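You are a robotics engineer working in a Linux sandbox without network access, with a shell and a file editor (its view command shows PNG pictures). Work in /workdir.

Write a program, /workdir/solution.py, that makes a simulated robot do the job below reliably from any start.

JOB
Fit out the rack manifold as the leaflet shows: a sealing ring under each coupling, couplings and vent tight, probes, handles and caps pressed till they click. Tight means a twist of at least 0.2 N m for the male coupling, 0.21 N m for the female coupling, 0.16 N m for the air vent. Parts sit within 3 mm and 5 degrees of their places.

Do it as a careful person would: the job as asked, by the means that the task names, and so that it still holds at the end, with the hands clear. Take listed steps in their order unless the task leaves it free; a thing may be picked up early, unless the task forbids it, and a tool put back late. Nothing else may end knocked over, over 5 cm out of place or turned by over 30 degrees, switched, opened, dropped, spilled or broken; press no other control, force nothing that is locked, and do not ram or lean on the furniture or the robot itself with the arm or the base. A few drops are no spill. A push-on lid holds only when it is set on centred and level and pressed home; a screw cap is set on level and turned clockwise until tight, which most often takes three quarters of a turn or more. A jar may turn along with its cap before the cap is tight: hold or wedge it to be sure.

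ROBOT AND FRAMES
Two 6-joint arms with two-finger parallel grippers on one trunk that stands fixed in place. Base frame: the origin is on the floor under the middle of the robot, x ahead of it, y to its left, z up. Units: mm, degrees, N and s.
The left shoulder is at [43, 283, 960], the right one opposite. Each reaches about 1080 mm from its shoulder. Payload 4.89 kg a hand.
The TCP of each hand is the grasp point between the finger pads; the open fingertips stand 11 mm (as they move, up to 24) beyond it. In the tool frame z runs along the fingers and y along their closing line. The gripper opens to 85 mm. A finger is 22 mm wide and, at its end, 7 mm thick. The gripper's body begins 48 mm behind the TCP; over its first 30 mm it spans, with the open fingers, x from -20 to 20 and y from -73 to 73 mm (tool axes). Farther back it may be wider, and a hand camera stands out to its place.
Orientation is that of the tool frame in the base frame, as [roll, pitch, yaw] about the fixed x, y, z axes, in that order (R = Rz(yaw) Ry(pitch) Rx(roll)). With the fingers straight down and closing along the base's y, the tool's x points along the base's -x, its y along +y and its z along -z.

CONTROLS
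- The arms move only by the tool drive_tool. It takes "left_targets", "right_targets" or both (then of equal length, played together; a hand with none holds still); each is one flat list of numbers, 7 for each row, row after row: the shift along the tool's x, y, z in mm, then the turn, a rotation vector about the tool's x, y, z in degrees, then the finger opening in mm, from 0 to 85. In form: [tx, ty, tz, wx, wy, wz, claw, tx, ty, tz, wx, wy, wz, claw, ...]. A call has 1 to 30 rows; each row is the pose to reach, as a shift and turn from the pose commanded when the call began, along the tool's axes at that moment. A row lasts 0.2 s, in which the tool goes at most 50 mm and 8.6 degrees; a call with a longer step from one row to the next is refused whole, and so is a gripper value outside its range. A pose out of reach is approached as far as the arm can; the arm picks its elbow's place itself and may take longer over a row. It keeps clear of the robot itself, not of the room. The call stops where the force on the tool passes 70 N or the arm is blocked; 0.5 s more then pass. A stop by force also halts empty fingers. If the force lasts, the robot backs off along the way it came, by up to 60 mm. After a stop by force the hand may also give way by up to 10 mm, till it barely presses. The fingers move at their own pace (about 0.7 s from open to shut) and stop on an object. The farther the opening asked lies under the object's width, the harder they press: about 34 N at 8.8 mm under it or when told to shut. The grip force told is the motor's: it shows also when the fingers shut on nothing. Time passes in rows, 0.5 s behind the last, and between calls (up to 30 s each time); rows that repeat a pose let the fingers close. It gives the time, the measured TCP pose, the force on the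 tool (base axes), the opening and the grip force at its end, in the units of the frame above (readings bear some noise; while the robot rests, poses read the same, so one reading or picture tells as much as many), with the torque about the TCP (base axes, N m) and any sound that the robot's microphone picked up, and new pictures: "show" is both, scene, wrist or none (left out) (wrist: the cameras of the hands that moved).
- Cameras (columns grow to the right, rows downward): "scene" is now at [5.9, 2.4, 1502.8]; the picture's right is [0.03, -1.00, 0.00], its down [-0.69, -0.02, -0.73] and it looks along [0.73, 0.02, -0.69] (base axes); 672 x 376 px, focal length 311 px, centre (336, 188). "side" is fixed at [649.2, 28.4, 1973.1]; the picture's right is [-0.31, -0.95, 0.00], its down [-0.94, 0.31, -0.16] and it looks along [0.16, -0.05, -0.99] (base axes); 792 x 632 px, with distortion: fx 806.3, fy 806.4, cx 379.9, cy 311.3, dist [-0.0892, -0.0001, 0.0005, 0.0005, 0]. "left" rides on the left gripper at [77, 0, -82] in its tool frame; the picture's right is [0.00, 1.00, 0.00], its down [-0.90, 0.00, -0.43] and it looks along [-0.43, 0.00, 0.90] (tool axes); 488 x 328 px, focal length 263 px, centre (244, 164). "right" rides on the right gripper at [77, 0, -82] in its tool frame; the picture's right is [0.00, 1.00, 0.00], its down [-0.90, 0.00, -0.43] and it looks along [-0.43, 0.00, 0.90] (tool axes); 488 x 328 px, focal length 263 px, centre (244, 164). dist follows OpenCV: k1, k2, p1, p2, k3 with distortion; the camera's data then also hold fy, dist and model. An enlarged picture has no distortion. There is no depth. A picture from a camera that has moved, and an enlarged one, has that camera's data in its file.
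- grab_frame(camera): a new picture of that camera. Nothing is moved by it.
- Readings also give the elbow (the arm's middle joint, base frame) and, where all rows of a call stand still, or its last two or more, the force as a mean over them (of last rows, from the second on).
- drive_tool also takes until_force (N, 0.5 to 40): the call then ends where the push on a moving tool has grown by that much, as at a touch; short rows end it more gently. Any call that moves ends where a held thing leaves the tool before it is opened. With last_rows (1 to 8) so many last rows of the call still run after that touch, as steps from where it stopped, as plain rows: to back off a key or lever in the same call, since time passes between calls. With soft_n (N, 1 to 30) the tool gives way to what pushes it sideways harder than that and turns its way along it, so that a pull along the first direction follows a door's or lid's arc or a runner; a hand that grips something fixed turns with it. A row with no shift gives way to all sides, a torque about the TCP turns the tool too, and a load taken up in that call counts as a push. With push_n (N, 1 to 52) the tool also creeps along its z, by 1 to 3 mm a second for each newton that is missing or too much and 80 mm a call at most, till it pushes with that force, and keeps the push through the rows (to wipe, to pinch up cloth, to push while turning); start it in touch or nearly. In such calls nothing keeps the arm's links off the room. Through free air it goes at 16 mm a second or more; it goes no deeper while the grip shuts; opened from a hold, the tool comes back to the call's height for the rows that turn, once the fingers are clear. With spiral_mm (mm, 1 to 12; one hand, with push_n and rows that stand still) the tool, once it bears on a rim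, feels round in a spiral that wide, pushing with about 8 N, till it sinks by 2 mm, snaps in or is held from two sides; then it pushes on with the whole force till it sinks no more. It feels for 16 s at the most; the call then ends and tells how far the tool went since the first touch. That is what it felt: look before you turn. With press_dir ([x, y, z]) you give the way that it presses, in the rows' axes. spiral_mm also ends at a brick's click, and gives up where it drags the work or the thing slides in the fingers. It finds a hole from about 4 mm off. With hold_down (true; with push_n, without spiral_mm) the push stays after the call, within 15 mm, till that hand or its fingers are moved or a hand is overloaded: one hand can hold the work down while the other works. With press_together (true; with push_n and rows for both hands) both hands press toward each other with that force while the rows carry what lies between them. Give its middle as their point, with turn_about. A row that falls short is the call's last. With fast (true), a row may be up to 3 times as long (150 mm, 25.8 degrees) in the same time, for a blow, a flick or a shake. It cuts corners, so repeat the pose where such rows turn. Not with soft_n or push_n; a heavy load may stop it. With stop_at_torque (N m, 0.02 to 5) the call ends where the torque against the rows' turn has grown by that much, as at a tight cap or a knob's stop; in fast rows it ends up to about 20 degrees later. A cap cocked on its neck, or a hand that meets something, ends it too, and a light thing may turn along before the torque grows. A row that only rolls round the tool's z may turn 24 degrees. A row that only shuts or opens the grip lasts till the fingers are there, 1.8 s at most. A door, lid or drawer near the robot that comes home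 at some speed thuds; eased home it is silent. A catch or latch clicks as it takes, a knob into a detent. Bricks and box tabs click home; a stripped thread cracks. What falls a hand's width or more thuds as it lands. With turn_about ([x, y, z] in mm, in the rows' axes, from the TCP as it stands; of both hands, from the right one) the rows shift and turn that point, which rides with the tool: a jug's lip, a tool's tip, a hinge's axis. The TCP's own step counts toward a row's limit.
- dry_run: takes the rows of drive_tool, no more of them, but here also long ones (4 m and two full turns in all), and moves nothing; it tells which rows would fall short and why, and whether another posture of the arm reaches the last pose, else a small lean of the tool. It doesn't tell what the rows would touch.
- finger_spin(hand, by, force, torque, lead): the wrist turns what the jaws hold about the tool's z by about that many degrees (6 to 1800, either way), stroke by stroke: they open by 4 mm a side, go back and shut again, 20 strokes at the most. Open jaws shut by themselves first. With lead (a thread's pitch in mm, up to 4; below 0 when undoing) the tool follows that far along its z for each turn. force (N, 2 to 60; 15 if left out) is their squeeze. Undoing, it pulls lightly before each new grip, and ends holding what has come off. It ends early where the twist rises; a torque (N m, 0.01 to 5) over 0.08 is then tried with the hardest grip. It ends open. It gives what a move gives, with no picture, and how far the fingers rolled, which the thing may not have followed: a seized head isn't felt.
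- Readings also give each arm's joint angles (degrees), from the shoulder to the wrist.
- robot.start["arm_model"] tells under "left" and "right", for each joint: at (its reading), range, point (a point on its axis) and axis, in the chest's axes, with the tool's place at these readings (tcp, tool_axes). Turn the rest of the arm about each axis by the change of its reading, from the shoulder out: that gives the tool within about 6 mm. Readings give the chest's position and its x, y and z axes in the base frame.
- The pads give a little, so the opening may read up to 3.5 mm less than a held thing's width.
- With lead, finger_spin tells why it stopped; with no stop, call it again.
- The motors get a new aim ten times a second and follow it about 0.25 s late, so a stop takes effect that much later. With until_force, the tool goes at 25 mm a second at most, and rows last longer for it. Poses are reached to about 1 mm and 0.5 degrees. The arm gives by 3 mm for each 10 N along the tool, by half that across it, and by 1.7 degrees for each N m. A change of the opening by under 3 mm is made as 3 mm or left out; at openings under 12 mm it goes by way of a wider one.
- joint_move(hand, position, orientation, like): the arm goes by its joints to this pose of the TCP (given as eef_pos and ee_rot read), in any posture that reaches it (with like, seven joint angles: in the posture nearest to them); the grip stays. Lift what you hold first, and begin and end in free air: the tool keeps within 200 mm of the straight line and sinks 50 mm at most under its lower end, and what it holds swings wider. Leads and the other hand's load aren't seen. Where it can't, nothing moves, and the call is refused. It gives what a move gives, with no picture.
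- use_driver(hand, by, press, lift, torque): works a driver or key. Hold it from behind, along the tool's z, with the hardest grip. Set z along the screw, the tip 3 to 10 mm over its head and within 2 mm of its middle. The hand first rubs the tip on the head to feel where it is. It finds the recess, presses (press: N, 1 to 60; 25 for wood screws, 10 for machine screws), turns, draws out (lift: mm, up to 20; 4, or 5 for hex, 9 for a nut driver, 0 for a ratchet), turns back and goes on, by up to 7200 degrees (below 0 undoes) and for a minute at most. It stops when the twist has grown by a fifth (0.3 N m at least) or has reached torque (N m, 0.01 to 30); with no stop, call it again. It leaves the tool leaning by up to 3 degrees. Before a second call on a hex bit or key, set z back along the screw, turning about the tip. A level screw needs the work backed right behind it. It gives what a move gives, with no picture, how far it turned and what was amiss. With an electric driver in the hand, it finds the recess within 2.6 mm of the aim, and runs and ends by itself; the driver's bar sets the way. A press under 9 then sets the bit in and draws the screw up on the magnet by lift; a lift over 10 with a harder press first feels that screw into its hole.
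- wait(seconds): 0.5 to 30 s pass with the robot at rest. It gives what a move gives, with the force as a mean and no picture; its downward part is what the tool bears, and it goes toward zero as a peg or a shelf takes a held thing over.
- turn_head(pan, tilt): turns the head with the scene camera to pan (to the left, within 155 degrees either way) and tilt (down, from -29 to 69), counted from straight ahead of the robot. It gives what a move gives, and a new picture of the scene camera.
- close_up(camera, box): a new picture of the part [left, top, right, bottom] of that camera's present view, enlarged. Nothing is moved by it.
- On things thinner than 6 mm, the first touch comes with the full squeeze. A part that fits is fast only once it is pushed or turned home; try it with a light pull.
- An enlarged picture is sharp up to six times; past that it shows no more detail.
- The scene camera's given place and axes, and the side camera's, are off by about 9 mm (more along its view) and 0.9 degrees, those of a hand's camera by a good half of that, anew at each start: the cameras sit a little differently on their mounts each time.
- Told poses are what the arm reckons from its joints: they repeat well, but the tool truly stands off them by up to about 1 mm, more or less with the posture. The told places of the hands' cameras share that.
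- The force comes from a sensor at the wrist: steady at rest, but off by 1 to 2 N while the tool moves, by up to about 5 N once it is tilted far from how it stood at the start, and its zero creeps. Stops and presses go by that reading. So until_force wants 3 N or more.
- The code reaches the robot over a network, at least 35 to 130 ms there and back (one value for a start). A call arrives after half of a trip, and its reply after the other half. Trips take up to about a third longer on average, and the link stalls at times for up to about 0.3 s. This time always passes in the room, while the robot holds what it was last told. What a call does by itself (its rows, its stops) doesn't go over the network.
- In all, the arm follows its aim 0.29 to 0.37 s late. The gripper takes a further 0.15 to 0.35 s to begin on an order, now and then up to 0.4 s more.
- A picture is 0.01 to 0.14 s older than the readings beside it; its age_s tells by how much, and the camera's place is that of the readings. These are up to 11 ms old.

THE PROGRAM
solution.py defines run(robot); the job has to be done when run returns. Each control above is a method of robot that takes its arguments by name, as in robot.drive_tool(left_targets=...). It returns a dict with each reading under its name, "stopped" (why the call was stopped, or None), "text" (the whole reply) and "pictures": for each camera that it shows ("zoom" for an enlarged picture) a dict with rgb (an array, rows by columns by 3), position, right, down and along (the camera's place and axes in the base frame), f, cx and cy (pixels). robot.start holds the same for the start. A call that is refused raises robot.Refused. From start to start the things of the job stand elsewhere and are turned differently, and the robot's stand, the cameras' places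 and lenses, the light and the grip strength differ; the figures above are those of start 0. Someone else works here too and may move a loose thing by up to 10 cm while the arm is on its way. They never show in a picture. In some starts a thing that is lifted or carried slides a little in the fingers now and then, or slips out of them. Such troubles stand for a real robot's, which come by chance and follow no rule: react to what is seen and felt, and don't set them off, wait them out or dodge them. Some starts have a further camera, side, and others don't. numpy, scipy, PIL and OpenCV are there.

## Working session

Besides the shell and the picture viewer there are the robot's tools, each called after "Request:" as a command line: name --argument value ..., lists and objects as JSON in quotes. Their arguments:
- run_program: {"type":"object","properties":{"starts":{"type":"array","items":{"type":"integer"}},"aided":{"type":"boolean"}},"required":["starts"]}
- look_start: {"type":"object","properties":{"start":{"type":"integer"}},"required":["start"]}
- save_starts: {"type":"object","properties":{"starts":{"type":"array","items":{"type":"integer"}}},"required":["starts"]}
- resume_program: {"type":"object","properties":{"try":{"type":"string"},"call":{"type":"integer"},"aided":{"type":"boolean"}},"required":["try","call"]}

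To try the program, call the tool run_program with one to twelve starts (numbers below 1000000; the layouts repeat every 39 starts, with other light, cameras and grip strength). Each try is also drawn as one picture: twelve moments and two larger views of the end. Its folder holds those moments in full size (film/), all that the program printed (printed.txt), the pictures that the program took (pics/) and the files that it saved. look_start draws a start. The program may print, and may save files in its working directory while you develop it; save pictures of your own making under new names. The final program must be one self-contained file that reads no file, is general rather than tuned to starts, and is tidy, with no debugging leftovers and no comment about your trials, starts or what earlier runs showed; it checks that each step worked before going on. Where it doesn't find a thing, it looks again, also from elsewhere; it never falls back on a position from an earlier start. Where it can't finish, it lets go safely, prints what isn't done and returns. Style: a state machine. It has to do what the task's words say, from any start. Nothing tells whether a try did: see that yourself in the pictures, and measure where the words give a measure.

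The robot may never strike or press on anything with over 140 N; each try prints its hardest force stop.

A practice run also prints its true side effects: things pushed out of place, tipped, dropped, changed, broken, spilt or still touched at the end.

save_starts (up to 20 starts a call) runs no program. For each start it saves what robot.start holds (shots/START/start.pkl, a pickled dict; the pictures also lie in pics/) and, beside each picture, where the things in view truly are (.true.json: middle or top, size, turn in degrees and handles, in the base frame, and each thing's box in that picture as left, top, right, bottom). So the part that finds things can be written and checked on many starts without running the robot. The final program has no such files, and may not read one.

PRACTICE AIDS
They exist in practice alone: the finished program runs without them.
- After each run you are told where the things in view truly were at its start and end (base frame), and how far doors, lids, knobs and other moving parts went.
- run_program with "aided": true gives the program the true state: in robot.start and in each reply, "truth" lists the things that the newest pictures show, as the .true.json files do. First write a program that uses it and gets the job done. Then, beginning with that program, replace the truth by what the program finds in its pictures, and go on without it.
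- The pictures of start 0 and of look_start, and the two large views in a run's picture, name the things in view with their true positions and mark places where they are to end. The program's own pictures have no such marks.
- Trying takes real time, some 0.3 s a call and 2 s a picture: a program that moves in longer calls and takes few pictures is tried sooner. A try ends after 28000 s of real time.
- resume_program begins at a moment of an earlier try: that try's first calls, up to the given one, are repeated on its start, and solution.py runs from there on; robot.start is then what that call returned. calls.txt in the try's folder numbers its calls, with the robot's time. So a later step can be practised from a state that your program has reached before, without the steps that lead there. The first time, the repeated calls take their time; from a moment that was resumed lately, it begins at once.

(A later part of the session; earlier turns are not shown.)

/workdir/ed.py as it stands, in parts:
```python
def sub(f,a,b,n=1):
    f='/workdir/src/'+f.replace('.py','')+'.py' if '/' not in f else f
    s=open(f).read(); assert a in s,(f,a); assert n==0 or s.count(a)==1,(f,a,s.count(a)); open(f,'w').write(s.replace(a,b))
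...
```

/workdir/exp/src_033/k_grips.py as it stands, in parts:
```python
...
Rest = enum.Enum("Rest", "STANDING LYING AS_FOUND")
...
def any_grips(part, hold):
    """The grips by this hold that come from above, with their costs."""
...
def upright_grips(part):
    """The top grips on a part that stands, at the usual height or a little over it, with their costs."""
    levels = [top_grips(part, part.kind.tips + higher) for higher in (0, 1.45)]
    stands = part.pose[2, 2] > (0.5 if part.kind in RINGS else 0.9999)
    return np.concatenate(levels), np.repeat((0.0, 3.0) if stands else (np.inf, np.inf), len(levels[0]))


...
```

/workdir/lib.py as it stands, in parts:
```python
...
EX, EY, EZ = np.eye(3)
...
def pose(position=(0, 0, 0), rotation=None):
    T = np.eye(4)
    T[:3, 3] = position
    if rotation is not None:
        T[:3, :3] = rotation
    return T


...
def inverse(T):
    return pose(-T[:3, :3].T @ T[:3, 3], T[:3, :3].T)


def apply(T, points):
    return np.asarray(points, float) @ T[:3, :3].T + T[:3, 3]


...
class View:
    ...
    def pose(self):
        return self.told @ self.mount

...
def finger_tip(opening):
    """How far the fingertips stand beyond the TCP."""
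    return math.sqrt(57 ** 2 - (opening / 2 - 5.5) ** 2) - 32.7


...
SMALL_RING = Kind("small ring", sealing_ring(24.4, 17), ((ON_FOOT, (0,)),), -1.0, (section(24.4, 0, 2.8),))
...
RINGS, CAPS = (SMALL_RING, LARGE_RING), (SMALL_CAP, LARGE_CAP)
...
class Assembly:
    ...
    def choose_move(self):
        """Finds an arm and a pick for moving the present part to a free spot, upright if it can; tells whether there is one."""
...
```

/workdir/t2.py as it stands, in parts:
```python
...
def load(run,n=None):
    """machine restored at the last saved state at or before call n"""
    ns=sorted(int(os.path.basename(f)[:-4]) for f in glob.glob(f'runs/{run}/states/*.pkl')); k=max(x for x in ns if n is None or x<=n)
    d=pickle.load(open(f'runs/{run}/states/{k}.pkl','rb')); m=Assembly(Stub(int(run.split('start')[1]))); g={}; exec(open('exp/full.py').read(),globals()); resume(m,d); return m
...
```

```bash
cd /workdir && cat src/k_grips.py
```

```text
# ---------------------------------------------------------------------------
# Planning how to take a part and where to set it down
# ---------------------------------------------------------------------------

Rest = enum.Enum("Rest", "STANDING LYING AS_FOUND")


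@dataclass
class Pick:
    """The hand comes in and leaves along the way out.

    The grip is the tool's pose in the part's frame; up is the direction in that frame that points up when it is set down.
    """
    hold: Hold
    grip: np.ndarray
    up: np.ndarray
    opening: float
    way_out: np.ndarray
    cost: float


def spins(step):
    return np.array([flat_pose(0, 0, 0, a) for a in range(0, 360, step)])


@functools.lru_cache(None)
def grips_by(hold, shape):
    """For each direction of the fingers, the grips that meet this hold and nothing wider, with their costs."""
    patch = np.array(list(itertools.product(*(np.arange(-h, h + 0.01, 1.0) for h in hold.half))))
    skin = carried(spins(15)[:4] if hold.is_round else [np.eye(4)], shape.skin(2.0)).reshape(-1, 3) - hold.middle
    wider = skin[abs(skin @ hold.across) > hold.width / 2 + 0.5]
    u, depth = (a.reshape(-1, 1) for a in np.meshgrid(np.arange(-14, 14.1, 2), np.arange(-6, 22.1, 1.5)))
    groups = []
    for angle in range(0, 360, 10):
        for side in (1,) if hold.is_round else (1, -1):
            R = frame(turn(hold.across, angle) @ np.roll(hold.across, 1), side * hold.across)
            p, w = patch @ R, wider @ R
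            touching = (np.minimum(11 - abs(p[:, 0] - u), np.minimum(depth - p[:, 2], 37 - depth + p[:, 2])) / 4).clip(0, 1)
            contact = touching.sum(1) if hold.is_round else 17 * (touching.sum(1) / min(len(patch), 120)).clip(0, 1) ** 2
            blocked = ((abs(w[:, 0] - u) < 12.2) & (depth - w[:, 2] > -1.2)).any(1) | (depth[:, 0] - (skin @ R)[:, 2].min() > 48)
            good = (contact >= 5.5) & ~blocked
            centre = (touching @ patch)[good] / touching.sum(1)[good, None] + hold.middle
            costs = hold.cost + 5 * np.maximum(1 - contact[good] / 17, 0) + norm(centre - shape.middle) / 16
            offsets = np.c_[u, 0 * u, depth - finger_tip(hold.width)][good]
            if good.any():
                groups.append((shifted(pose(hold.middle, R), offsets @ R.T), costs))
    return groups


def any_grips(part, hold):
    """The grips by this hold that come from above, with their costs."""
    up = part.pose[2, :3]
    rolls = flat_pose(0, 0, 0, bearing(up)) @ spins(12) if hold.is_round else np.eye(4)[None]
    grips, costs = [np.zeros((0, 4, 4))], [np.zeros(0)]
    for group, cost in grips_by(hold, part.shape):
        for roll in rolls:
            _, slope, down = up @ (roll @ group[0])[:3, :3]
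            if abs(slope) < 0.45 and down < -0.45:
                grips.append(roll @ group)
                costs.append(cost + (math.degrees(math.acos(-max(down, -1))) / 42) ** 2 + 6 * slope ** 2)
    return np.concatenate(grips), np.concatenate(costs)


def top_grips(part, tips):
    """The grips straight along the part's axis, with the fingertips at this height on it."""
    hold = part.kind.holds[0]
    return spins(10 if hold.is_round else 180) @ fingers_down((0, 0, tips + finger_tip(hold.width)))


def upright_grips(part):
    """The top grips on a part that stands, at the usual height or a little over it, with their costs."""
    levels = [top_grips(part, part.kind.tips + higher) for higher in (0, 1.45)]
    stands = part.pose[2, 2] > (0.5 if part.kind in RINGS else 0.9999)
    return np.concatenate(levels), np.repeat((0.0, 3.0) if stands else (np.inf, np.inf), len(levels[0]))


def way_out(arm, part, T, opening):
    """A direction in which hand and part can leave this pose, or None."""
    world, others = arm.world, arm.world.known(part)
    inward = unit((arm.base - T[:3, 3]) * (1, 1, 0))
    steps = np.array([0, 3, 7, 12, 18, 26, 36, 48, 60.0])[:, None]
    if arm.room(T[None], opening, others, spacing=9.0, fingers=False).min() < 3:
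        return None
    for way in [EZ, -T[:3, 2], unit(EZ + 0.5 * inward)] + [unit(EZ + heading(a)) for a in range(0, 360, 60)]:
        poses = shifted(T, steps * way)
        load = world.clearance(carried(shifted(part.pose, steps * way), part.shape.skin(4.0)), others, 4.0).min(1)
        if (arm.model.reaches(poses, 5).all() and load.min() > min(load[0], 1.0) - 0.4
                and world.clearance(carried(poses, finger_shape(round(opening)).skin(3.0)), world.known(), 4.0).min() > 0.2
                and arm.room(poses[::2], opening, others, spacing=12.0, fingers=False).min() > 2.5):
            return way
    return None


def best_pick(arm, part, hold, grips, ups, costs, onward, bound=np.inf):
    """The cheapest of these grips that touches nothing else and from which onward(hold, grip, up) finds a way on."""
    world, others = arm.world, arm.world.known(part)
    poses = part.pose @ grips
    lowest = carried(poses, finger_shape(round(hold.width)).corners)[..., 2].min(-1) - world.level
    usable = arm.model.reaches(poses, 10) & (lowest > 0.25) & np.isfinite(costs)
    grips, ups, poses = grips[usable], ups[usable], poses[usable]
    costs = costs[usable] + 1.5 * np.maximum(2.2 - lowest[usable], 0) + arm.effort(poses) / 8
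    costs += sum(4 * (poses[:, :3, 1] @ closing) ** 4 for closing in part.failed_closings)
    best, checks, failures = None, 0, collections.Counter()
    order = np.argsort(costs)
    for batch in np.split(order, range(400, len(order), 400)):
        if not len(batch) or costs[batch[0]] >= bound or checks > 60:
            break
        options, closed = [], None
        for gap, penalty in ((0, 0), (2.2, 1.6), (3.5, 0.7), (6, 0)):
            tips = finger_shape(round(min(hold.width + 2 * gap, 85))).skin(4.5)
            clear = world.gaps(carried(poses[batch], tips), others, 4.0).min(-1)
            closed = clear if closed is None else closed
            clear = np.minimum(clear, closed + 1)
            batch, clear, closed = batch[clear > 0.4], clear[clear > 0.4], closed[clear > 0.4]
            if not len(batch):
                break
            options += [(costs[k] + penalty + 0.3 * (4 - c) ** 2, k, gap) for k, c in zip(batch, clear) if gap]
        for cost, k, gap in sorted(options):
            direction = tuple(np.round(grips[k, :3, 1:3], 2).ravel())
            if cost >= bound or checks > 60:
                break
            if failures[direction] < 3:
                opening = min(hold.width + 2 * gap, 85)
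                further = onward(hold, grips[k], ups[k])
                way = way_out(arm, part, poses[k], opening) if further is not None else None
                checks += further is not None
                failures[direction] += 1 if way is None else 3
                if way is not None and cost + further < bound:
                    best = Pick(hold, grips[k], ups[k], opening, way, cost + further)
                    bound = best.cost
    return best


def free_spots(arms, part):
    """Places on the bare table where these arms have room to work, the best first, with their costs."""
    world = arms[0].world
    spots = np.array([(x, y, world.level) for x in np.arange(420, 1000, 20.0) for y in np.arange(-500, 501, 20.0)])
    spots = spots[world.on_table(spots, 70)]
    room = world.gaps(spots + 8 * EZ, world.known(part) + world.reserved, 150.0)
    spans = np.array([arm.span(spots) for arm in arms])
    costs = ((150 - room) / 55) ** 2 + (((spans - 600) / 130) ** 2).max(0) + norm(spots - world.manifold.middle) / 400
    costs[(room < 45) | (spans.max(0) > 870)] = np.inf
    chosen = []
    for k in np.argsort(costs):
        if np.isfinite(costs[k]) and len(chosen) < 5 and all(norm(spots[k] - spot) > 70 for spot, _ in chosen):
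            chosen.append((spots[k], costs[k]))
    return chosen


def resting_ups(part, grips, rest):
    """For each grip, the direction in the part that points up when it is set down to this rest.

    A handle that cannot be turned right onto its flat side is tipped so far that it falls there.
    """
    back = -grips[:, :3, 2]
    if rest is Rest.STANDING or part.kind in RINGS:
        return np.broadcast_to(EZ, back.shape)
    if rest is Rest.AS_FOUND:
        return np.broadcast_to(part.pose[2, :3], back.shape)
    if part.kind is not HANDLE:
        return unit(back * (1, 1, 0) + 1e-6 * grips[:, :3, 0])
    flat, along = np.where(back[:, 1:2] < 0, -EY, EY), abs(back[:, 1:2])
    return np.where(along > 0.6, flat, 0.6 * back + 0.8 * unit(flat - along * back + 1e-9))


def resting_room(part, hold, grips, ups):
    """How far the fingers stay over the table while the part is set down; minus infinity where the hand cannot do it."""
    in_tool = np.einsum("ni,nij->nj", ups, grips[:, :3, :3])
    heights = (grips[:, :3, 3] * ups).sum(1) - (ups @ part.shape.corners.T).min(1)
    fingers, links, body = ((in_tool @ shape.corners.T).min(1) + heights for shape in
                            (finger_shape(round(hold.width)), link_shape(round(min(hold.width + 14, 85))), hand_shape()))
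    able = (in_tool[:, 2] < -0.25) & (abs(in_tool[:, 1]) < 0.3) & (links > 4) & (body > 6)
    return np.where(able, fingers + 2.8 * (part.kind in RINGS), -np.inf)


def best_place(arm, part, hold, grip, up, spots, start):
    """The tool's pose, and its cost, that sets the part down on a free spot with this direction of it up."""
    if not spots or resting_room(part, hold, grip[None], up[None])[0] < -3.5:
        return None
    world, others = arm.world, arm.world.known(part)
    rest = frame(up, np.roll(up, 1) + (0.1, 0.2, 0.3)).T
    height = -((part.shape.corners - part.shape.middle) @ up).min() + 2.8 * (part.kind in RINGS)
    held = spins(15) @ pose((0, 0, height), rest) @ pose(-part.shape.middle) @ grip
    poses = np.concatenate([shifted(held, spot) for spot, _ in spots])
    costs = np.repeat([cost - spots[0][1] for _, cost in spots], len(held)) + arm.effort(poses, start) / 3
    costs += (np.maximum(abs(arm.model.solve(poses)[0][:, 4] - 90) - 35, 0) / 20) ** 2
    if abs(up[2]) < 0.5:
        axes = (poses @ inverse(grip))[:, :3, 2]
        costs += (100 - world.gaps(poses[:, :3, 3] + 100 * axes, others, 100.0)) / 30
        costs += part.times_laid * (1 - axes @ heading(140 * part.times_laid))
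    usable = np.flatnonzero(arm.model.reaches(poses, 25) & arm.model.reaches(shifted(poses, 70 * EZ), 15))
    for k in usable[np.argsort(costs[usable])][:40]:
        if arm.room(poses[k][None], min(hold.width + 14, 85), others, spacing=16.0, table=False).min() > 12:
            return poses[k], costs[k]
    return None


def plan_move(arm, part, rest, spots):
    """A pick from which the part can be set down to this rest on one of the spots."""
    best = None

    def onward(hold, grip, up):
        place = best_place(arm, part, hold, grip, up, spots, part.pose @ grip)
        return None if place is None else place[1] / 3

    for hold in part.kind.holds:
        grips, costs = upright_grips(part) if part.kind in RINGS else any_grips(part, hold)
        ups = resting_ups(part, grips, rest)
        room = resting_room(part, hold, grips, ups)
        slope, down = np.einsum("ni,nij->jn", ups, grips[:, :3, 1:3])
        usable = (room > 0.8) & (abs(slope) < 0.1) if rest is Rest.STANDING else room > -1.5
        costs = costs + (np.degrees(np.arccos(-down.clip(-1, 1))) / 50) ** 2 + 0.5 * np.clip(1.8 - room, 0, 4)
        best = best_pick(arm, part, hold, grips, ups, np.where(usable, costs, np.inf), onward, best.cost if best else np.inf) or best
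    return best


def best_fit(arm, part, hold, grip, seats, start):
    """Among the part's seated poses, the tool pose that is free, and its cost."""
    others, opening = arm.world.known(part), min(hold.width + 10, 85)
    poses = seats @ grip
    costs = arm.effort(poses, start) / 3 + (np.maximum(abs(arm.model.solve(poses)[0][:, 4] - 90) - 35, 0) / 20) ** 2
    usable = np.flatnonzero(arm.model.reaches(poses, 4) & arm.model.reaches(shifted(poses, 35 * EZ), 3))
    best = None
    for k in usable[np.argsort(costs[usable])]:
        if best and costs[k] > best[1]:
            break
        room = arm.room(shifted(poses[k], np.outer((0, 15, 35), EZ)), opening, others, spacing=7.0, fingers=False).min()
        tips = arm.world.gaps(apply(poses[k], finger_shape(round(opening)).skin(3.0)), others, 6.0).min()
        cost = costs[k] + max(12 - room, 0) / 3
        if room > 4 and tips > 0.8 and (best is None or cost < best[1]):
            best = poses[k], cost
    return best


def seats_of(world, job, hold, grip):
    """The poses in which the part may end in its place; a ring is let go with the fingertips just over the lip."""
    seat = world.manifold.pose @ job.seat
    if job.kind in RINGS:
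        seat = shifted(seat, (job.mouth - job.home + max(0.7 + finger_tip(hold.width) - grip[2, 3], 0.3)) * EZ)
    return seat @ spins(10 if hold.is_round else 180)


def plan_fitting(arm, job, part):
    """A pick from which the part can go straight into its place: slanted for a probe, else along its axis."""
    hold = part.kind.holds[0]

    def onward(hold, grip, _):
        fit = best_fit(arm, part, hold, grip, seats_of(arm.world, job, hold, grip), part.pose @ grip)
        return None if fit is None else fit[1] / 3

    if part.kind is PROBE and abs(part.pose[2, 2]) < 0.002:
        grips, costs = any_grips(part, hold)
        lean = np.degrees(np.arccos(-grips[:, 2, 2].clip(-1, 1)))
        lowest = carried(grips, finger_shape(round(hold.width)).corners)[..., 2].min(-1)
        costs = np.where((lean < 65) & (lowest > hold.middle[2] - hold.half[2] + 1), costs + (lean / 50) ** 2, np.inf)
    else:
        grips, costs = upright_grips(part)
    ups = resting_ups(part, grips, Rest.LYING if part.kind is PROBE else Rest.STANDING)
    return best_pick(arm, part, hold, grips, ups, costs, onward)
```

```bash
cd /workdir && cat src/f_parts.py; cat t2.py hv.py
```

```text
# ---------------------------------------------------------------------------
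# The parts and their places on the manifold
# ---------------------------------------------------------------------------

@dataclass(frozen=True)
class Port:
    """A place on the manifold: its top in the manifold's frame, and the rims that show there."""
    x: float
    y: float
    z: float
    rims: tuple = ()

    @property
    def top(self):
        return np.array([self.x, self.y, self.z])


MALE_PORTS = {c: Port(MALE_X, y, 66.4, ((13.8, 0), (15.45, 0), (9.6, -1.4))) for c, y in BAR_Y.items()}
FEMALE_PORTS = {c: Port(FEMALE_X, y, 66.4, ((16.0, 0), (17.67, 0), (11.7, -1.4))) for c, y in BAR_Y.items()}
WELLS = {c: Port(WELL_X, y, 74.0, ((4.64, 0), (8.03, 0))) for c, y in BAR_Y.items()}
VALVES = {c: Port(VALVE_X, y, 71.0) for c, y in BAR_Y.items()}
VENT_PORT = Port(VENT_X, BAR_Y["red"], 64.0, ((7.85, 0), (12.05, 0)))
RIMMED_PORTS = [*MALE_PORTS.values(), *FEMALE_PORTS.values(), *WELLS.values(), VENT_PORT]

ON_FOOT, ON_SIDE, ON_FLAT, ON_HEAD = np.eye(3), turn(EY, 90), turn(EX, 90), turn(EX, 180)


@dataclass(frozen=True, eq=False)
class Hold:
    """A patch by which two pads can take a part; on a round section it is a line, good from all sides."""
    width: float
    across: np.ndarray
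    middle: tuple
    half: tuple
    cost: float = 0.0
    is_round: bool = False


def section(diameter, low, high, cost=0.0):
    return Hold(diameter, EY, (0, 0, (low + high) / 2), (0, 0, (high - low) / 2), cost, True)


def end_faces(length, radius):
    return Hold(length, EZ, (0, 0, length / 2), (radius, radius, 0), 3.0)


@dataclass(frozen=True, eq=False)
class Kind:
    """Rests are the ways it may lie, each with the headings that look different.

    It is fitted by its first hold, taken from above with the fingertips at the height tips.
    """
    name: str
    build: object
    rests: tuple
    tips: float
    holds: tuple


ALL_ROUND, HALF_ROUND = range(0, 360, 15), range(0, 180, 15)
COUPLING_RESTS = (ON_SIDE, ALL_ROUND), (ON_FOOT, (0, 20, 40)), (ON_HEAD, (0, 20, 40))
CAP_RESTS = (ON_FOOT, (0,)), (ON_SIDE, HALF_ROUND)
HANDLE_RESTS = (ON_FLAT, ALL_ROUND), (ON_FOOT, HALF_ROUND), (ON_HEAD, HALF_ROUND)

SMALL_RING = Kind("small ring", sealing_ring(24.4, 17), ((ON_FOOT, (0,)),), -1.0, (section(24.4, 0, 2.8),))
LARGE_RING = Kind("large ring", sealing_ring(29, 21.3), ((ON_FOOT, (0,)),), -1.0, (section(29, 0, 2.8),))
MALE = Kind("male coupling", male_coupling, COUPLING_RESTS, 27.0,
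            (section(22, 25, 37), section(12, 37, 56), section(16.4, 1, 11, 2), end_faces(57, 4),
             Hold(24, EX, (0, 0, 18), (0, 6, 6), 8.0)))
FEMALE = Kind("female coupling", female_coupling, COUPLING_RESTS, 28.0,
              (section(28.6, 26, 47), section(24.6, 48, 60, 1), section(20.6, 1, 11, 2), end_faces(61, 8)))
VENT = Kind("air vent", air_vent, COUPLING_RESTS, 30.0, (section(32, 20.5, 53.5), end_faces(63.5, 4)))
PROBE = Kind("probe", probe, ((ON_SIDE, ALL_ROUND), (ON_FOOT, (0,))), 26.0,
             (section(18, 20, 45), section(12, 46, 55, 1), end_faces(55, 3)))
HANDLE = Kind("handle", valve_handle, HANDLE_RESTS, 3.0,
              (Hold(15, EY, (0, 0, 6.2), (11, 0, 6)), Hold(50, EX, (0, 0, 17), (0, 3.7, 4)),
               Hold(20, EZ, (0, 0, 10), (8, 5, 0), 2)))
SMALL_CAP = Kind("small cap", dust_cap(21, 20), CAP_RESTS, 6.0, (section(21, 0.5, 19.5), end_faces(20, 8)))
LARGE_CAP = Kind("large cap", dust_cap(32, 15), CAP_RESTS, 3.0, (section(32, 0.5, 14.5), end_faces(15, 12)))
RINGS, CAPS = (SMALL_RING, LARGE_RING), (SMALL_CAP, LARGE_CAP)
RING_PLAY = 2.0
BORES = {SMALL_CAP: 6.5, LARGE_CAP: 12.5}


class Part(Thing):
    def __init__(self, kind, colour):
        super().__init__(f"{colour} {kind.name}", kind.build(colour))
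        self.kind, self.colour = kind, colour
        self.quality, self.times_laid, self.failed_closings = 0.0, 0, []
        self.seat = self.last_seen = None

    def lose(self, place):
        self.pose, self.seat, self.quality, self.last_seen = None, None, 0.0, place

    def end_for_end(self):
        """The half turn that swaps its ends and leaves its coloured stretch in place."""
        heights = np.concatenate([piece.corners[:, 2] for piece in self.shape.pieces if piece.paint == self.colour])
        return pose((0, 0, heights.min() + heights.max()), ON_HEAD)

    def resting(self, x, y, level):
        """The poses in which it may rest with its middle over this point."""
        for rest, headings in self.kind.rests:
            height = -((self.shape.corners - self.shape.middle) @ rest[2]).min()
            for yaw in headings:
                yield pose((x, y, level + height), turn(EZ, yaw) @ rest) @ pose(-self.shape.middle)


def make_parts():
    parts = [Part(kind, colour) for kind in (MALE, FEMALE, HANDLE, SMALL_CAP, LARGE_CAP) for colour in BAR_Y]
    pairs = (SMALL_RING, "green"), (LARGE_RING, "orange"), (PROBE, "white")
    return parts + [Part(VENT, "brass")] + [Part(kind, colour) for kind, colour in pairs * 2]


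@dataclass(eq=False)
class Job:
    """One part to be fitted. Home and mouth are the heights of its foot when it is fitted and where it enters."""
    kind: Kind
    colour: str
    port: Port
    home: float
    mouth: float
    needs: object = None
    torque: float = 0.0
    pitch: float = 0.0
    part: Part = None
    maybe_taken: bool = False
    done: bool = False
    setbacks: int = 0
    moves: int = 0
    searches: int = 0
    tries: int = 0

    @property
    def seat(self):
        return pose((self.port.x, self.port.y, self.home))

    @property
    def depth(self):
        return self.mouth - self.home

    def __str__(self):
        return f"{self.colour} {self.kind.name} on the {'return' if self.port.y > 0 else 'supply'} bar"


def make_jobs():
    """The steps in the leaflet's order; threads get one and a half times the twist that counts as tight."""
    small = {c: Job(SMALL_RING, "green", MALE_PORTS[c], 65.0, 66.4) for c in BAR_Y}
    large = {c: Job(LARGE_RING, "orange", FEMALE_PORTS[c], 65.0, 66.4) for c in BAR_Y}
    male = {c: Job(MALE, c, MALE_PORTS[c], 56.5, 67.0, small[c], 1.5 * 0.2, 1.4) for c in BAR_Y}
    female = {c: Job(FEMALE, c, FEMALE_PORTS[c], 56.5, 67.0, large[c], 1.5 * 0.21, 1.8) for c in BAR_Y}
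    return [*small.values(), *large.values(), *male.values(), *female.values(),
            Job(VENT, "brass", VENT_PORT, 54.0, 64.0, None, 1.5 * 0.16, 1.4),
            *(Job(PROBE, "white", WELLS[c], 54.2, 74.0) for c in BAR_Y),
            *(Job(HANDLE, c, VALVES[c], 59.2, 71.0) for c in BAR_Y),
            *(Job(SMALL_CAP, c, MALE_PORTS[c], 98.1, 113.5, male[c]) for c in BAR_Y),
            *(Job(LARGE_CAP, c, FEMALE_PORTS[c], 107.0, 117.5, female[c]) for c in BAR_Y)]
from dev import *
import sys,lib,time
exec(open('exp/devtools.py').read())
class Stub:
    def __init__(s,n): s.start=pickle.load(open(f'/workdir/shots/{n%39}/start.pkl','rb'))
def load(run,n=None):
    """machine restored at the last saved state at or before call n"""
    ns=sorted(int(os.path.basename(f)[:-4]) for f in glob.glob(f'runs/{run}/states/*.pkl')); k=max(x for x in ns if n is None or x<=n)
    d=pickle.load(open(f'runs/{run}/states/{k}.pkl','rb')); m=Assembly(Stub(int(run.split('start')[1]))); g={}; exec(open('exp/full.py').read(),globals()); resume(m,d); return m
def show(W):
    for p in W.parts: print(p.name, None if p.pose is None else (p.middle, p.pose[:3,2], round(float(p.quality),2)))
def views_at(run,m,ns):
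    """Views of the hand cameras at these call numbers (nearest picture at or before)"""
    pf=picfiles('runs/'+run); out=[]; keep=dict(m.link.readings); st={}
    for n,name,kw,r in calls('runs/'+run):
        st.update({k:v for k,v in r.items() if k!='pictures'})
        if n in ns and n in pf and kw.get('camera') in('left','right'):
            p=dict(list(r['pictures'].values())[0]); p['rgb']=np.array(Image.open(pf[n]).convert('RGB'))
            m.link.readings.update(st); a=m.arms[kw['camera']=='right']; out.append(a.camera.develop(p))
    m.link.readings=keep
    return out
"""hv.py RUN n n n...: pictures at these call numbers, with the in-hand model (yellow=fit) if kept"""
from dev import *
import sys
run='runs/'+sys.argv[1]; ns=[int(a) for a in sys.argv[2:]]
K={}
with open(run+'/keep.pkl','rb') as f:
    while True:
        try: k=pickle.load(f); K[k[1]]=k
        except Exception: break
C=calls(run); fs=sorted([f for f in glob.glob(run+'/pics/*.png') if not os.path.basename(f).startswith('000')],key=lambda f:int(os.path.basename(f).split('_')[0]))
pic={}; i=0
for n,name,kw,r in C:
    if name=='start': continue
    for c in r.get('pictures',{}):
        while i<len(fs) and not fs[i].endswith(f'_{c}.png'): i+=1
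        if i<len(fs): pic[n]=fs[i]; i+=1
ims=[]
for n in ns:
    m=max(k for k in pic if k<=n); im=np.array(Image.open(pic[m]).convert('RGB'))
    if m in K:
        tag,_,d,kind,col,before,T,A=K[m]; v=unpack(dict(d,rgb=im)); p=next(p for p in make_parts() if p.kind.name==kind)
        im=overlay(v,[(p.shape,before)])
    im=cv2.resize(im,(488,328)); cv2.putText(im,str(m),(4,18),0,0.6,(255,255,0),2); ims.append(im)
save(ims,'m1',min(len(ims),4))
```

```bash
cd /workdir && python3 hv.py 035_start84 456 460 471 480 && python3 - <<'E'
from t2 import *
m=load('035_start84',480)
W=m.world; Mi=inverse(W.manifold.pose)
for p in W.parts:
    if p.kind is SMALL_RING: print(p.name,p.seat is not None, None if p.pose is None else (apply(Mi,p.middle).round(1),(Mi@p.pose)[:3,2].round(2)))
E
sed -n 1,200p src/d_shapes.py | grep -n "def manifold" -A42 | cut -c1-150
```

```text
green small ring True (array([-26.7,  42. ,  66.4]), array([-0., -0.,  1.]))
green small ring False (array([-6.4, 40.4, 59.7]), array([ 0.69, -0.01,  0.73]))
132:def manifold_shape():
133-    pieces = [block("black", xs, (-82, 82), (0, 17)) for xs in ((-104, -75), (113.5, 143))]
134-    for colour, y in BAR_Y.items():
135-        def section(half, grown=0.0):
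136-            a, b = half + grown, half - 3 + grown
137-            return [(y + p * s, 35 + q * t) for p, q in ((a, b), (b, a)) for s in (-1, 1) for t in (-1, 1)]
138-        pieces += [prism("steel", 0, (-132, 166), section(18)), prism("steel", 0, (-167, -132), section(16)),
139-                   prism(colour, 0, (-73.2, -55), section(18, 0.2)), block(colour, (-25, 75), (y - 18.2, y - 18), (24, 46)),
140-                   nut("brass", 21, BAR_TOP, 59, VALVE_X, y),
141-                   block("brass", (VALVE_X - 4.5, VALVE_X + 4.5), (y - 2.5, y + 2.5), (59, 71)),
142-                   barrel("steel", 30.9, BAR_TOP, 66.6, MALE_X, y), barrel("steel", 35.3, BAR_TOP, 66.6, FEMALE_X, y),
143-                   barrel("steel", 16, BAR_TOP, 74, WELL_X, y), barrel("steel", 24.1, BAR_TOP, 64, VENT_X, y)]
144-    return Shape(*pieces)
145-
146-
147:def manifold_marks():
148-    """The coloured bands and the valves, by which the manifold is recognised."""
149-    return Shape(*(piece for colour, y in BAR_Y.items() for piece in (
150-        block(colour, (-73.2, -55), (y - 18, y + 18), (BAR_TOP - 4, BAR_TOP)), nut("brass", 21, BAR_TOP, 59, VALVE_X, y))))
151-
152-
153-VALVE = Shape(nut("brass", 21, BAR_TOP, 59), block("brass", (-4.5, 4.5), (-2.5, 2.5), (59, 71)))
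154-
155-
156-def tray_shape(length, width, *posts):
157-    return Shape(block("black", (-length / 2, length / 2), (-width / 2, width / 2), (0, 10)),
158-                 *(barrel("black", diameter, 10, top, x, y) for diameter, top, x, y in posts))
159-
160-
161-RING_TRAY = tray_shape(191, 170, *((d, 20, x, y) for x in (-62, 0) for d, y in ((25, 0), (20, -55))),
162-                       (16, 30, 62, 0), (16, 30, 62, -55))
163-SOCKET_TRAY = tray_shape(190, 178, *((d, 20, x, y) for x in (-62, 0) for d, y in ((28.5, 0), (24, 60))), (22, 20, 62, -61))
164-CARTON = Shape(block("tan", (-59, 59), (-79, 79), (0, 63)))
165-LEAFLET = Shape(*(block("print", (15 * k, 15 * k + 60), (-210, 210), (0, 26 * k + 26)) for k in range(10)))
166-
167-
168-def finger_tip(opening):
169-    """How far the fingertips stand beyond the TCP."""
170-    return math.sqrt(57 ** 2 - (opening / 2 - 5.5) ** 2) - 32.7
171-
172-
173-@functools.lru_cache(None)
174-def finger_shape(opening):
175-    tip, w = finger_tip(opening), opening / 2
176-    pieces = []
177-    for side in ((1, 1), (-1, 1)):
178-        backing = np.array([(w + 7, tip - 6.5), (w + 13.5, tip - 13), (w + 13.5, tip - 44), (w + 7, tip - 44)])
179-        pieces += [block("hand", (-11, 11), (side[0] * w, side[0] * (w + 7)), (tip - 37.5, tip)),
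180-                   prism("hand", 0, (-7, 7), backing * side)]
181-    return Shape(*pieces)
182-
183-
184-@functools.lru_cache(None)
185-def link_shape(opening):
186-    """The levers that carry the fingers."""
187-    tip, w = finger_tip(opening), opening / 2
188-    y, z = np.interp(opening, (0, 30, 85), (56, 61, 62)), np.interp(opening, (0, 30, 85), (-64, -71, -88))
189-    outer = np.array([(w + 7, tip - 40), (w + 28, tip - 44), (w + 32, tip - 50), (y + 7, z), (y, z - 8), (30, -95)])
```

View /workdir/pics/m1.png

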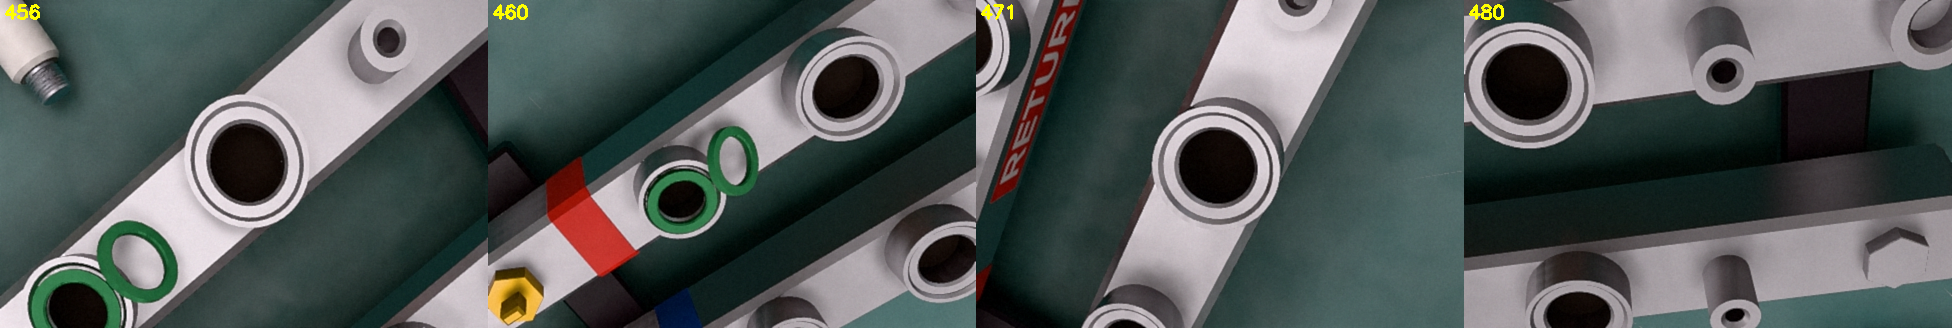

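```bash
cd /workdir && cat src/l_handling.py
```

```text
# ---------------------------------------------------------------------------
# Taking parts and setting them down
# ---------------------------------------------------------------------------

def look_before_taking(arm, part):
    """Makes sure that the part is still there; an upright one is measured once more."""
    view = arm.camera.close_up(part.middle, 2 * part.shape.radius + 35)
    sights = arm.world.sights([view], part.middle, part)
    if not sights or judge(part.shape, part.pose, sights)[1] < 0.3:
        return
    upright = part.pose[2, 2] > 0.9999
    T = refine(part.shape, part.pose, sights, FLAT) if upright else arm.world.settle(part, part.pose, sights)[0]
    quality, seen = judge(part.shape, T, sights)
    moved = norm(view.project(apply(T, part.shape.middle)) - view.project(part.middle)) / view.scale(part.middle)
    if DEBUG: log('  pre-grasp', part.name, 'q %.2f seen %.2f moved %.1f' % (quality, seen, moved), 'turn %.1f' % angle_between(T[:3, 2], part.pose[:3, 2]))
    if quality < 0.25 or moved > 3 or angle_between(T[:3, 2], part.pose[:3, 2]) > 10:
        raise Setback(f"the {part.name} is not where it was")
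    if upright and seen > 0.7:
        part.pose = T


def still_holds(arm):
    return arm.load is not None and abs(arm.opening - arm.grip_width) < 4 and arm.reading("finger_force") > 6


def fit_load(part, before, tool, view):
    """The pose of a held part in one picture; it keeps the known pose unless another fits clearly better."""
    sights = [(view, hidden_from(view, apply(before, part.shape.middle), []))]
    closing = tool[:3, 1]
    axes = frame(before[:3, 2], closing) if abs(before[:3, 2] @ closing) < 0.5 else tool[:3, :3]
    shape = probe("steel") if part.kind is PROBE else part.shape
    coaxial = abs(before[:3, 2] @ tool[:3, 2]) > 0.995
    slack = (2, 0.5, 3, 1.5, 5, 15)
    near = refine(shape, before, sights, (0.4, 0.3, 3, 0.05, 0.05, 15) if coaxial else slack, (2, 1.5, 1), axes)
    far = refine(shape, before, sights, slack, (5, 4, 3, 2, 1.5, 1), axes)
    qualities = [judge(shape, T, sights)[0] for T in (near, far)]
    T = far if qualities[1] > qualities[0] + 0.12 else near
    ends = [(0, 0, 0), (0, 0, part.shape.high[2])]
    shift = norm(view.project(apply(T, ends)) - view.project(apply(before, ends))).max() / view.scale(T[:3, 3])
    if DEBUG: log('  in hand', part.name, 'q %.2f near %.2f far %.2f' % (judge(shape, before, sights)[0], *qualities), 'shift %.1f' % shift, (apply(T, part.shape.middle) - apply(before, part.shape.middle)) @ tool[:3, :3], 'axis', (T[:3, 2] - before[:3, 2]) @ tool[:3, :3] * 57.3); keep('hand', view, part, before, T, tool)
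    return T if max(qualities) > 0.3 and shift > (2.6 if part.kind in RINGS else 1.7) else before


def measure_load(arm, part):
    """Looks at the held part and brings its pose in the hand up to date; tells whether it had slid."""
    if not still_holds(arm):
        raise Setback(f"the {part.name} has slipped")
    view = arm.camera.close_up(apply(arm.pose @ arm.load.pose, part.shape.middle), 2 * part.shape.radius + 20)
    tool, before = view.gripper[0].pose, view.gripper.pop().pose
    T = fit_load(part, before, tool, view)
    arm.load.pose = inverse(tool) @ T
    return T is not before


def feel_support(arm, T):
    """Touches the surface under the open fingers; returns how much higher it lies than was thought."""
    world = arm.world
    corners = finger_shape(round(arm.opening)).skin(3.0)
    tips = apply(T, corners[corners[:, 2] > corners[:, 2].max() - 0.1])
    drops = np.arange(-1, 14, 0.1)
    under = world.clearance(tips - drops[:, None, None] * EZ, world.known()).min(1) <= 0
    drop = drops[under.argmax()]
    if under.any() and arm.feel(shifted(T, -(drop + 3) * EZ), 4, 1.2):
        error = arm.pose[2, 3] - T[2, 3] + drop
        if DEBUG: log('  support', 'drop %.1f error %.1f' % (drop, error))
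        return error if abs(error) < 3 else 0.0
    return 0.0


def take(arm, part, pick):
    arm.travel(shifted(part.pose @ pick.grip, 60 * pick.way_out), pick.opening)
    look_before_taking(arm, part)
    T = part.pose @ pick.grip
    above, is_thin = shifted(T, 60 * pick.way_out), part.kind in RINGS
    part.failed_closings.append(T[:3, 1])
    arm.glide(shifted(T, 40 * pick.way_out))
    if arm.feel(shifted(T, 2 * is_thin * EZ), 7, 5.0):
        if DEBUG: log('  met', arm.pose[:3, 3] - T[:3, 3], arm.force)
        arm.glide(above)
        raise Setback(f"the fingers met something on their way to the {part.name}")
    if is_thin:
        part.pose = shifted(part.pose, feel_support(arm, T) * EZ)
        T = shifted(part.pose @ pick.grip, -max(pick.grip[2, 3] - finger_tip(pick.hold.width) + 0.4, 0) * EZ)
    arm.settle(T)
    width = arm.set_claw(pick.hold.width - (2 if is_thin else 9))
    if is_thin and arm.reading("finger_force") < 6:
        width = arm.set_claw(pick.hold.width - 6)
    if DEBUG: log('  grip', part.name, 'width', width, 'of', pick.hold.width, 'force', arm.reading('finger_force'), 'tilt %.0f' % angle_between(T[:3, 2], -EZ), 'cost %.1f' % pick.cost, 'patch on pad', apply(inverse(pick.grip), pick.hold.middle) - (0, 0, finger_tip(pick.hold.width)), 'miss', (arm.pose - T)[:3, 3])
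    held = inverse(arm.pose) @ part.pose
    held[1, 3] -= apply(held, pick.hold.middle)[1]
    if not -3.5 < width - pick.hold.width < 2 or arm.reading("finger_force") < 6:
        fault = f"the fingers did not close on the {part.name}"
    else:
        arm.load, arm.grip_width = Thing(part.name, part.shape, held), width
        before = part.pose
        part.lose(part.middle)
        if not arm.feel(shifted(T, 10 * pick.way_out), 10, 4.0):
            part.failed_closings.clear()
            arm.glide(above, step=25.0)
            measure_load(arm, part)
            return
        arm.glide(T)
        arm.load, part.pose, fault = None, before, f"the {part.name} is stuck"
    arm.set_claw(pick.opening)
    arm.glide(above)
    raise Setback(fault)


def let_go(arm, part, gap=7.0):
    """Opens the fingers and takes them straight up, clear of the part."""
    part.pose, arm.load = arm.pose @ arm.load.pose, None
    arm.set_claw(min(arm.opening + 2 * gap, 85))
    top = apply(part.pose, part.shape.corners)[:, 2].max()
    arm.rise(8, 8.0)
    arm.rise(max(top + 32 - arm.aim[2, 3], 10))


def set_down(arm, part, pick, spots):
    """Sets the held part down on one of the spots, the way the pick meant it to rest if it can."""
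    grip = inverse(arm.load.pose)
    ups = pick.up, resting_ups(part, grip[None], Rest.LYING)[0], unit(-grip[:3, 2])
    place = next(filter(None, (best_place(arm, part, pick.hold, grip, up, spots, arm.aim) for up in ups)), None)
    if place is None:
        raise Setback(f"there is no place to set the {part.name} down")
    T = place[0]
    arm.travel(shifted(T, 35 * EZ))
    if measure_load(arm, part):
        T = pose(T[:3, 3], (T @ inverse(grip) @ inverse(arm.load.pose))[:3, :3])
        arm.glide(shifted(T, 35 * EZ))
    if arm.feel(shifted(T, 5 * EZ), 7, 5.0) and arm.pose[2, 3] - T[2, 3] > 12:
        arm.rise(30)
        raise Upset(f"something is in the way of the {part.name}")
    touched = arm.feel(shifted(T, -4 * EZ), 3.5, 1.0)
    if DEBUG: log('  set down', part.name, touched, 'dz %.1f' % (arm.pose[2, 3] - T[2, 3]), 'F', arm.force, 'tilt %.0f' % angle_between(T[:3, 2], -EZ), T[:3, 3])
    let_go(arm, part)
    part.times_laid += 1


def abandon(arm, part):
    """Lowers the held part onto whatever is under it and lets it go there."""
    arm.feel(shifted(arm.aim, (arm.world.level - arm.aim[2, 3]) * EZ), 5, 5.0)
    let_go(arm, part)
    part.lose(part.middle)
```

```bash
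cd /workdir && cat > e_tmp.py <<'E'
from ed import *
f='src/k_grips.py'
sub(f,"""            contact = touching.sum(1) if hold.is_round else 17 * (touching.sum(1) / min(len(patch), 120)).clip(0, 1) ** 2
""","""            if hold.is_round:
                contact = touching.sum(1) * max(9 / len(patch), 1)
            else:
                contact = 17 * (touching.sum(1) / min(len(patch), 120)).clip(0, 1) ** 2
""")
sub(f,"""    if rest is Rest.STANDING or part.kind in RINGS:
        return np.broadcast_to(EZ, back.shape)
    if rest is Rest.AS_FOUND:
        return np.broadcast_to(part.pose[2, :3], back.shape)
""","""    if rest is Rest.AS_FOUND:
        return np.broadcast_to(part.pose[2, :3], back.shape)
    if rest is Rest.STANDING or part.kind in RINGS:
        return np.broadcast_to(EZ, back.shape)
""")
sub(f,"""        grips, costs = upright_grips(part) if part.kind in RINGS else any_grips(part, hold)
""","""        along_axis = part.kind in RINGS and rest is not Rest.AS_FOUND
        grips, costs = upright_grips(part) if along_axis else any_grips(part, hold)
""")
E
cat ed.py | head -20; python3 e_tmp.py; python3 build.py dev; python3 - <<'E'
from t2 import *
for n in (460,471,480):
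    m=load('035_start84',n); W=m.world; Mi=inverse(W.manifold.pose)
    m.part=[p for p in W.parts if p.kind is SMALL_RING and p.seat is None][0]
    m.use=lambda a:a
    t=time.time(); ok=m.choose_move(); k=m.pick
    print(n,ok,round(time.time()-t,1))
    if ok:
        T=Mi@m.part.pose@k.grip; print(m.arm.name,'tcp',T[:3,3].round(1),'z',T[:3,2].round(2),'y',T[:3,1].round(2),'open',k.opening,'cost',round(k.cost,1),'on pad',(apply(inverse(k.grip),k.hold.middle)-(0,0,finger_tip(24.4))).round(1))
E
```

```text
def sub(f,a,b,n=1):
    f='/workdir/src/'+f.replace('.py','')+'.py' if '/' not in f else f
    s=open(f).read(); assert a in s,(f,a); assert n==0 or s.count(a)==1,(f,a,s.count(a)); open(f,'w').write(s.replace(a,b))
def between(f,a,b,new):
    f='/workdir/src/'+f.replace('.py','')+'.py' if '/' not in f else f
    s=open(f).read(); i=s.index(a); j=s.index(b,i+1) if b else len(s); open(f,'w').write(s[:i]+new+s[j:])
460 True 0.4
left tcp [-0.9 40.  80.7] z [ 0.02 -0.   -1.  ] y [0.07 1.   0.  ] open 36.4 cost 3.0 on pad [ 6.   0.  -4.5]
471 True 0.2
left tcp [ 0.5 39.9 80.2] z [-0.04  0.   -1.  ] y [0.11 0.99 0.  ] open 36.4 cost 3.1 on pad [ 6.   0.  -4.5]
480 True 0.2
left tcp [-2.7 40.3 79.7] z [ 0.12 -0.   -0.99] y [0.02 1.   0.  ] open 36.4 cost 3.5 on pad [ 6.  -0.  -4.5]
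```

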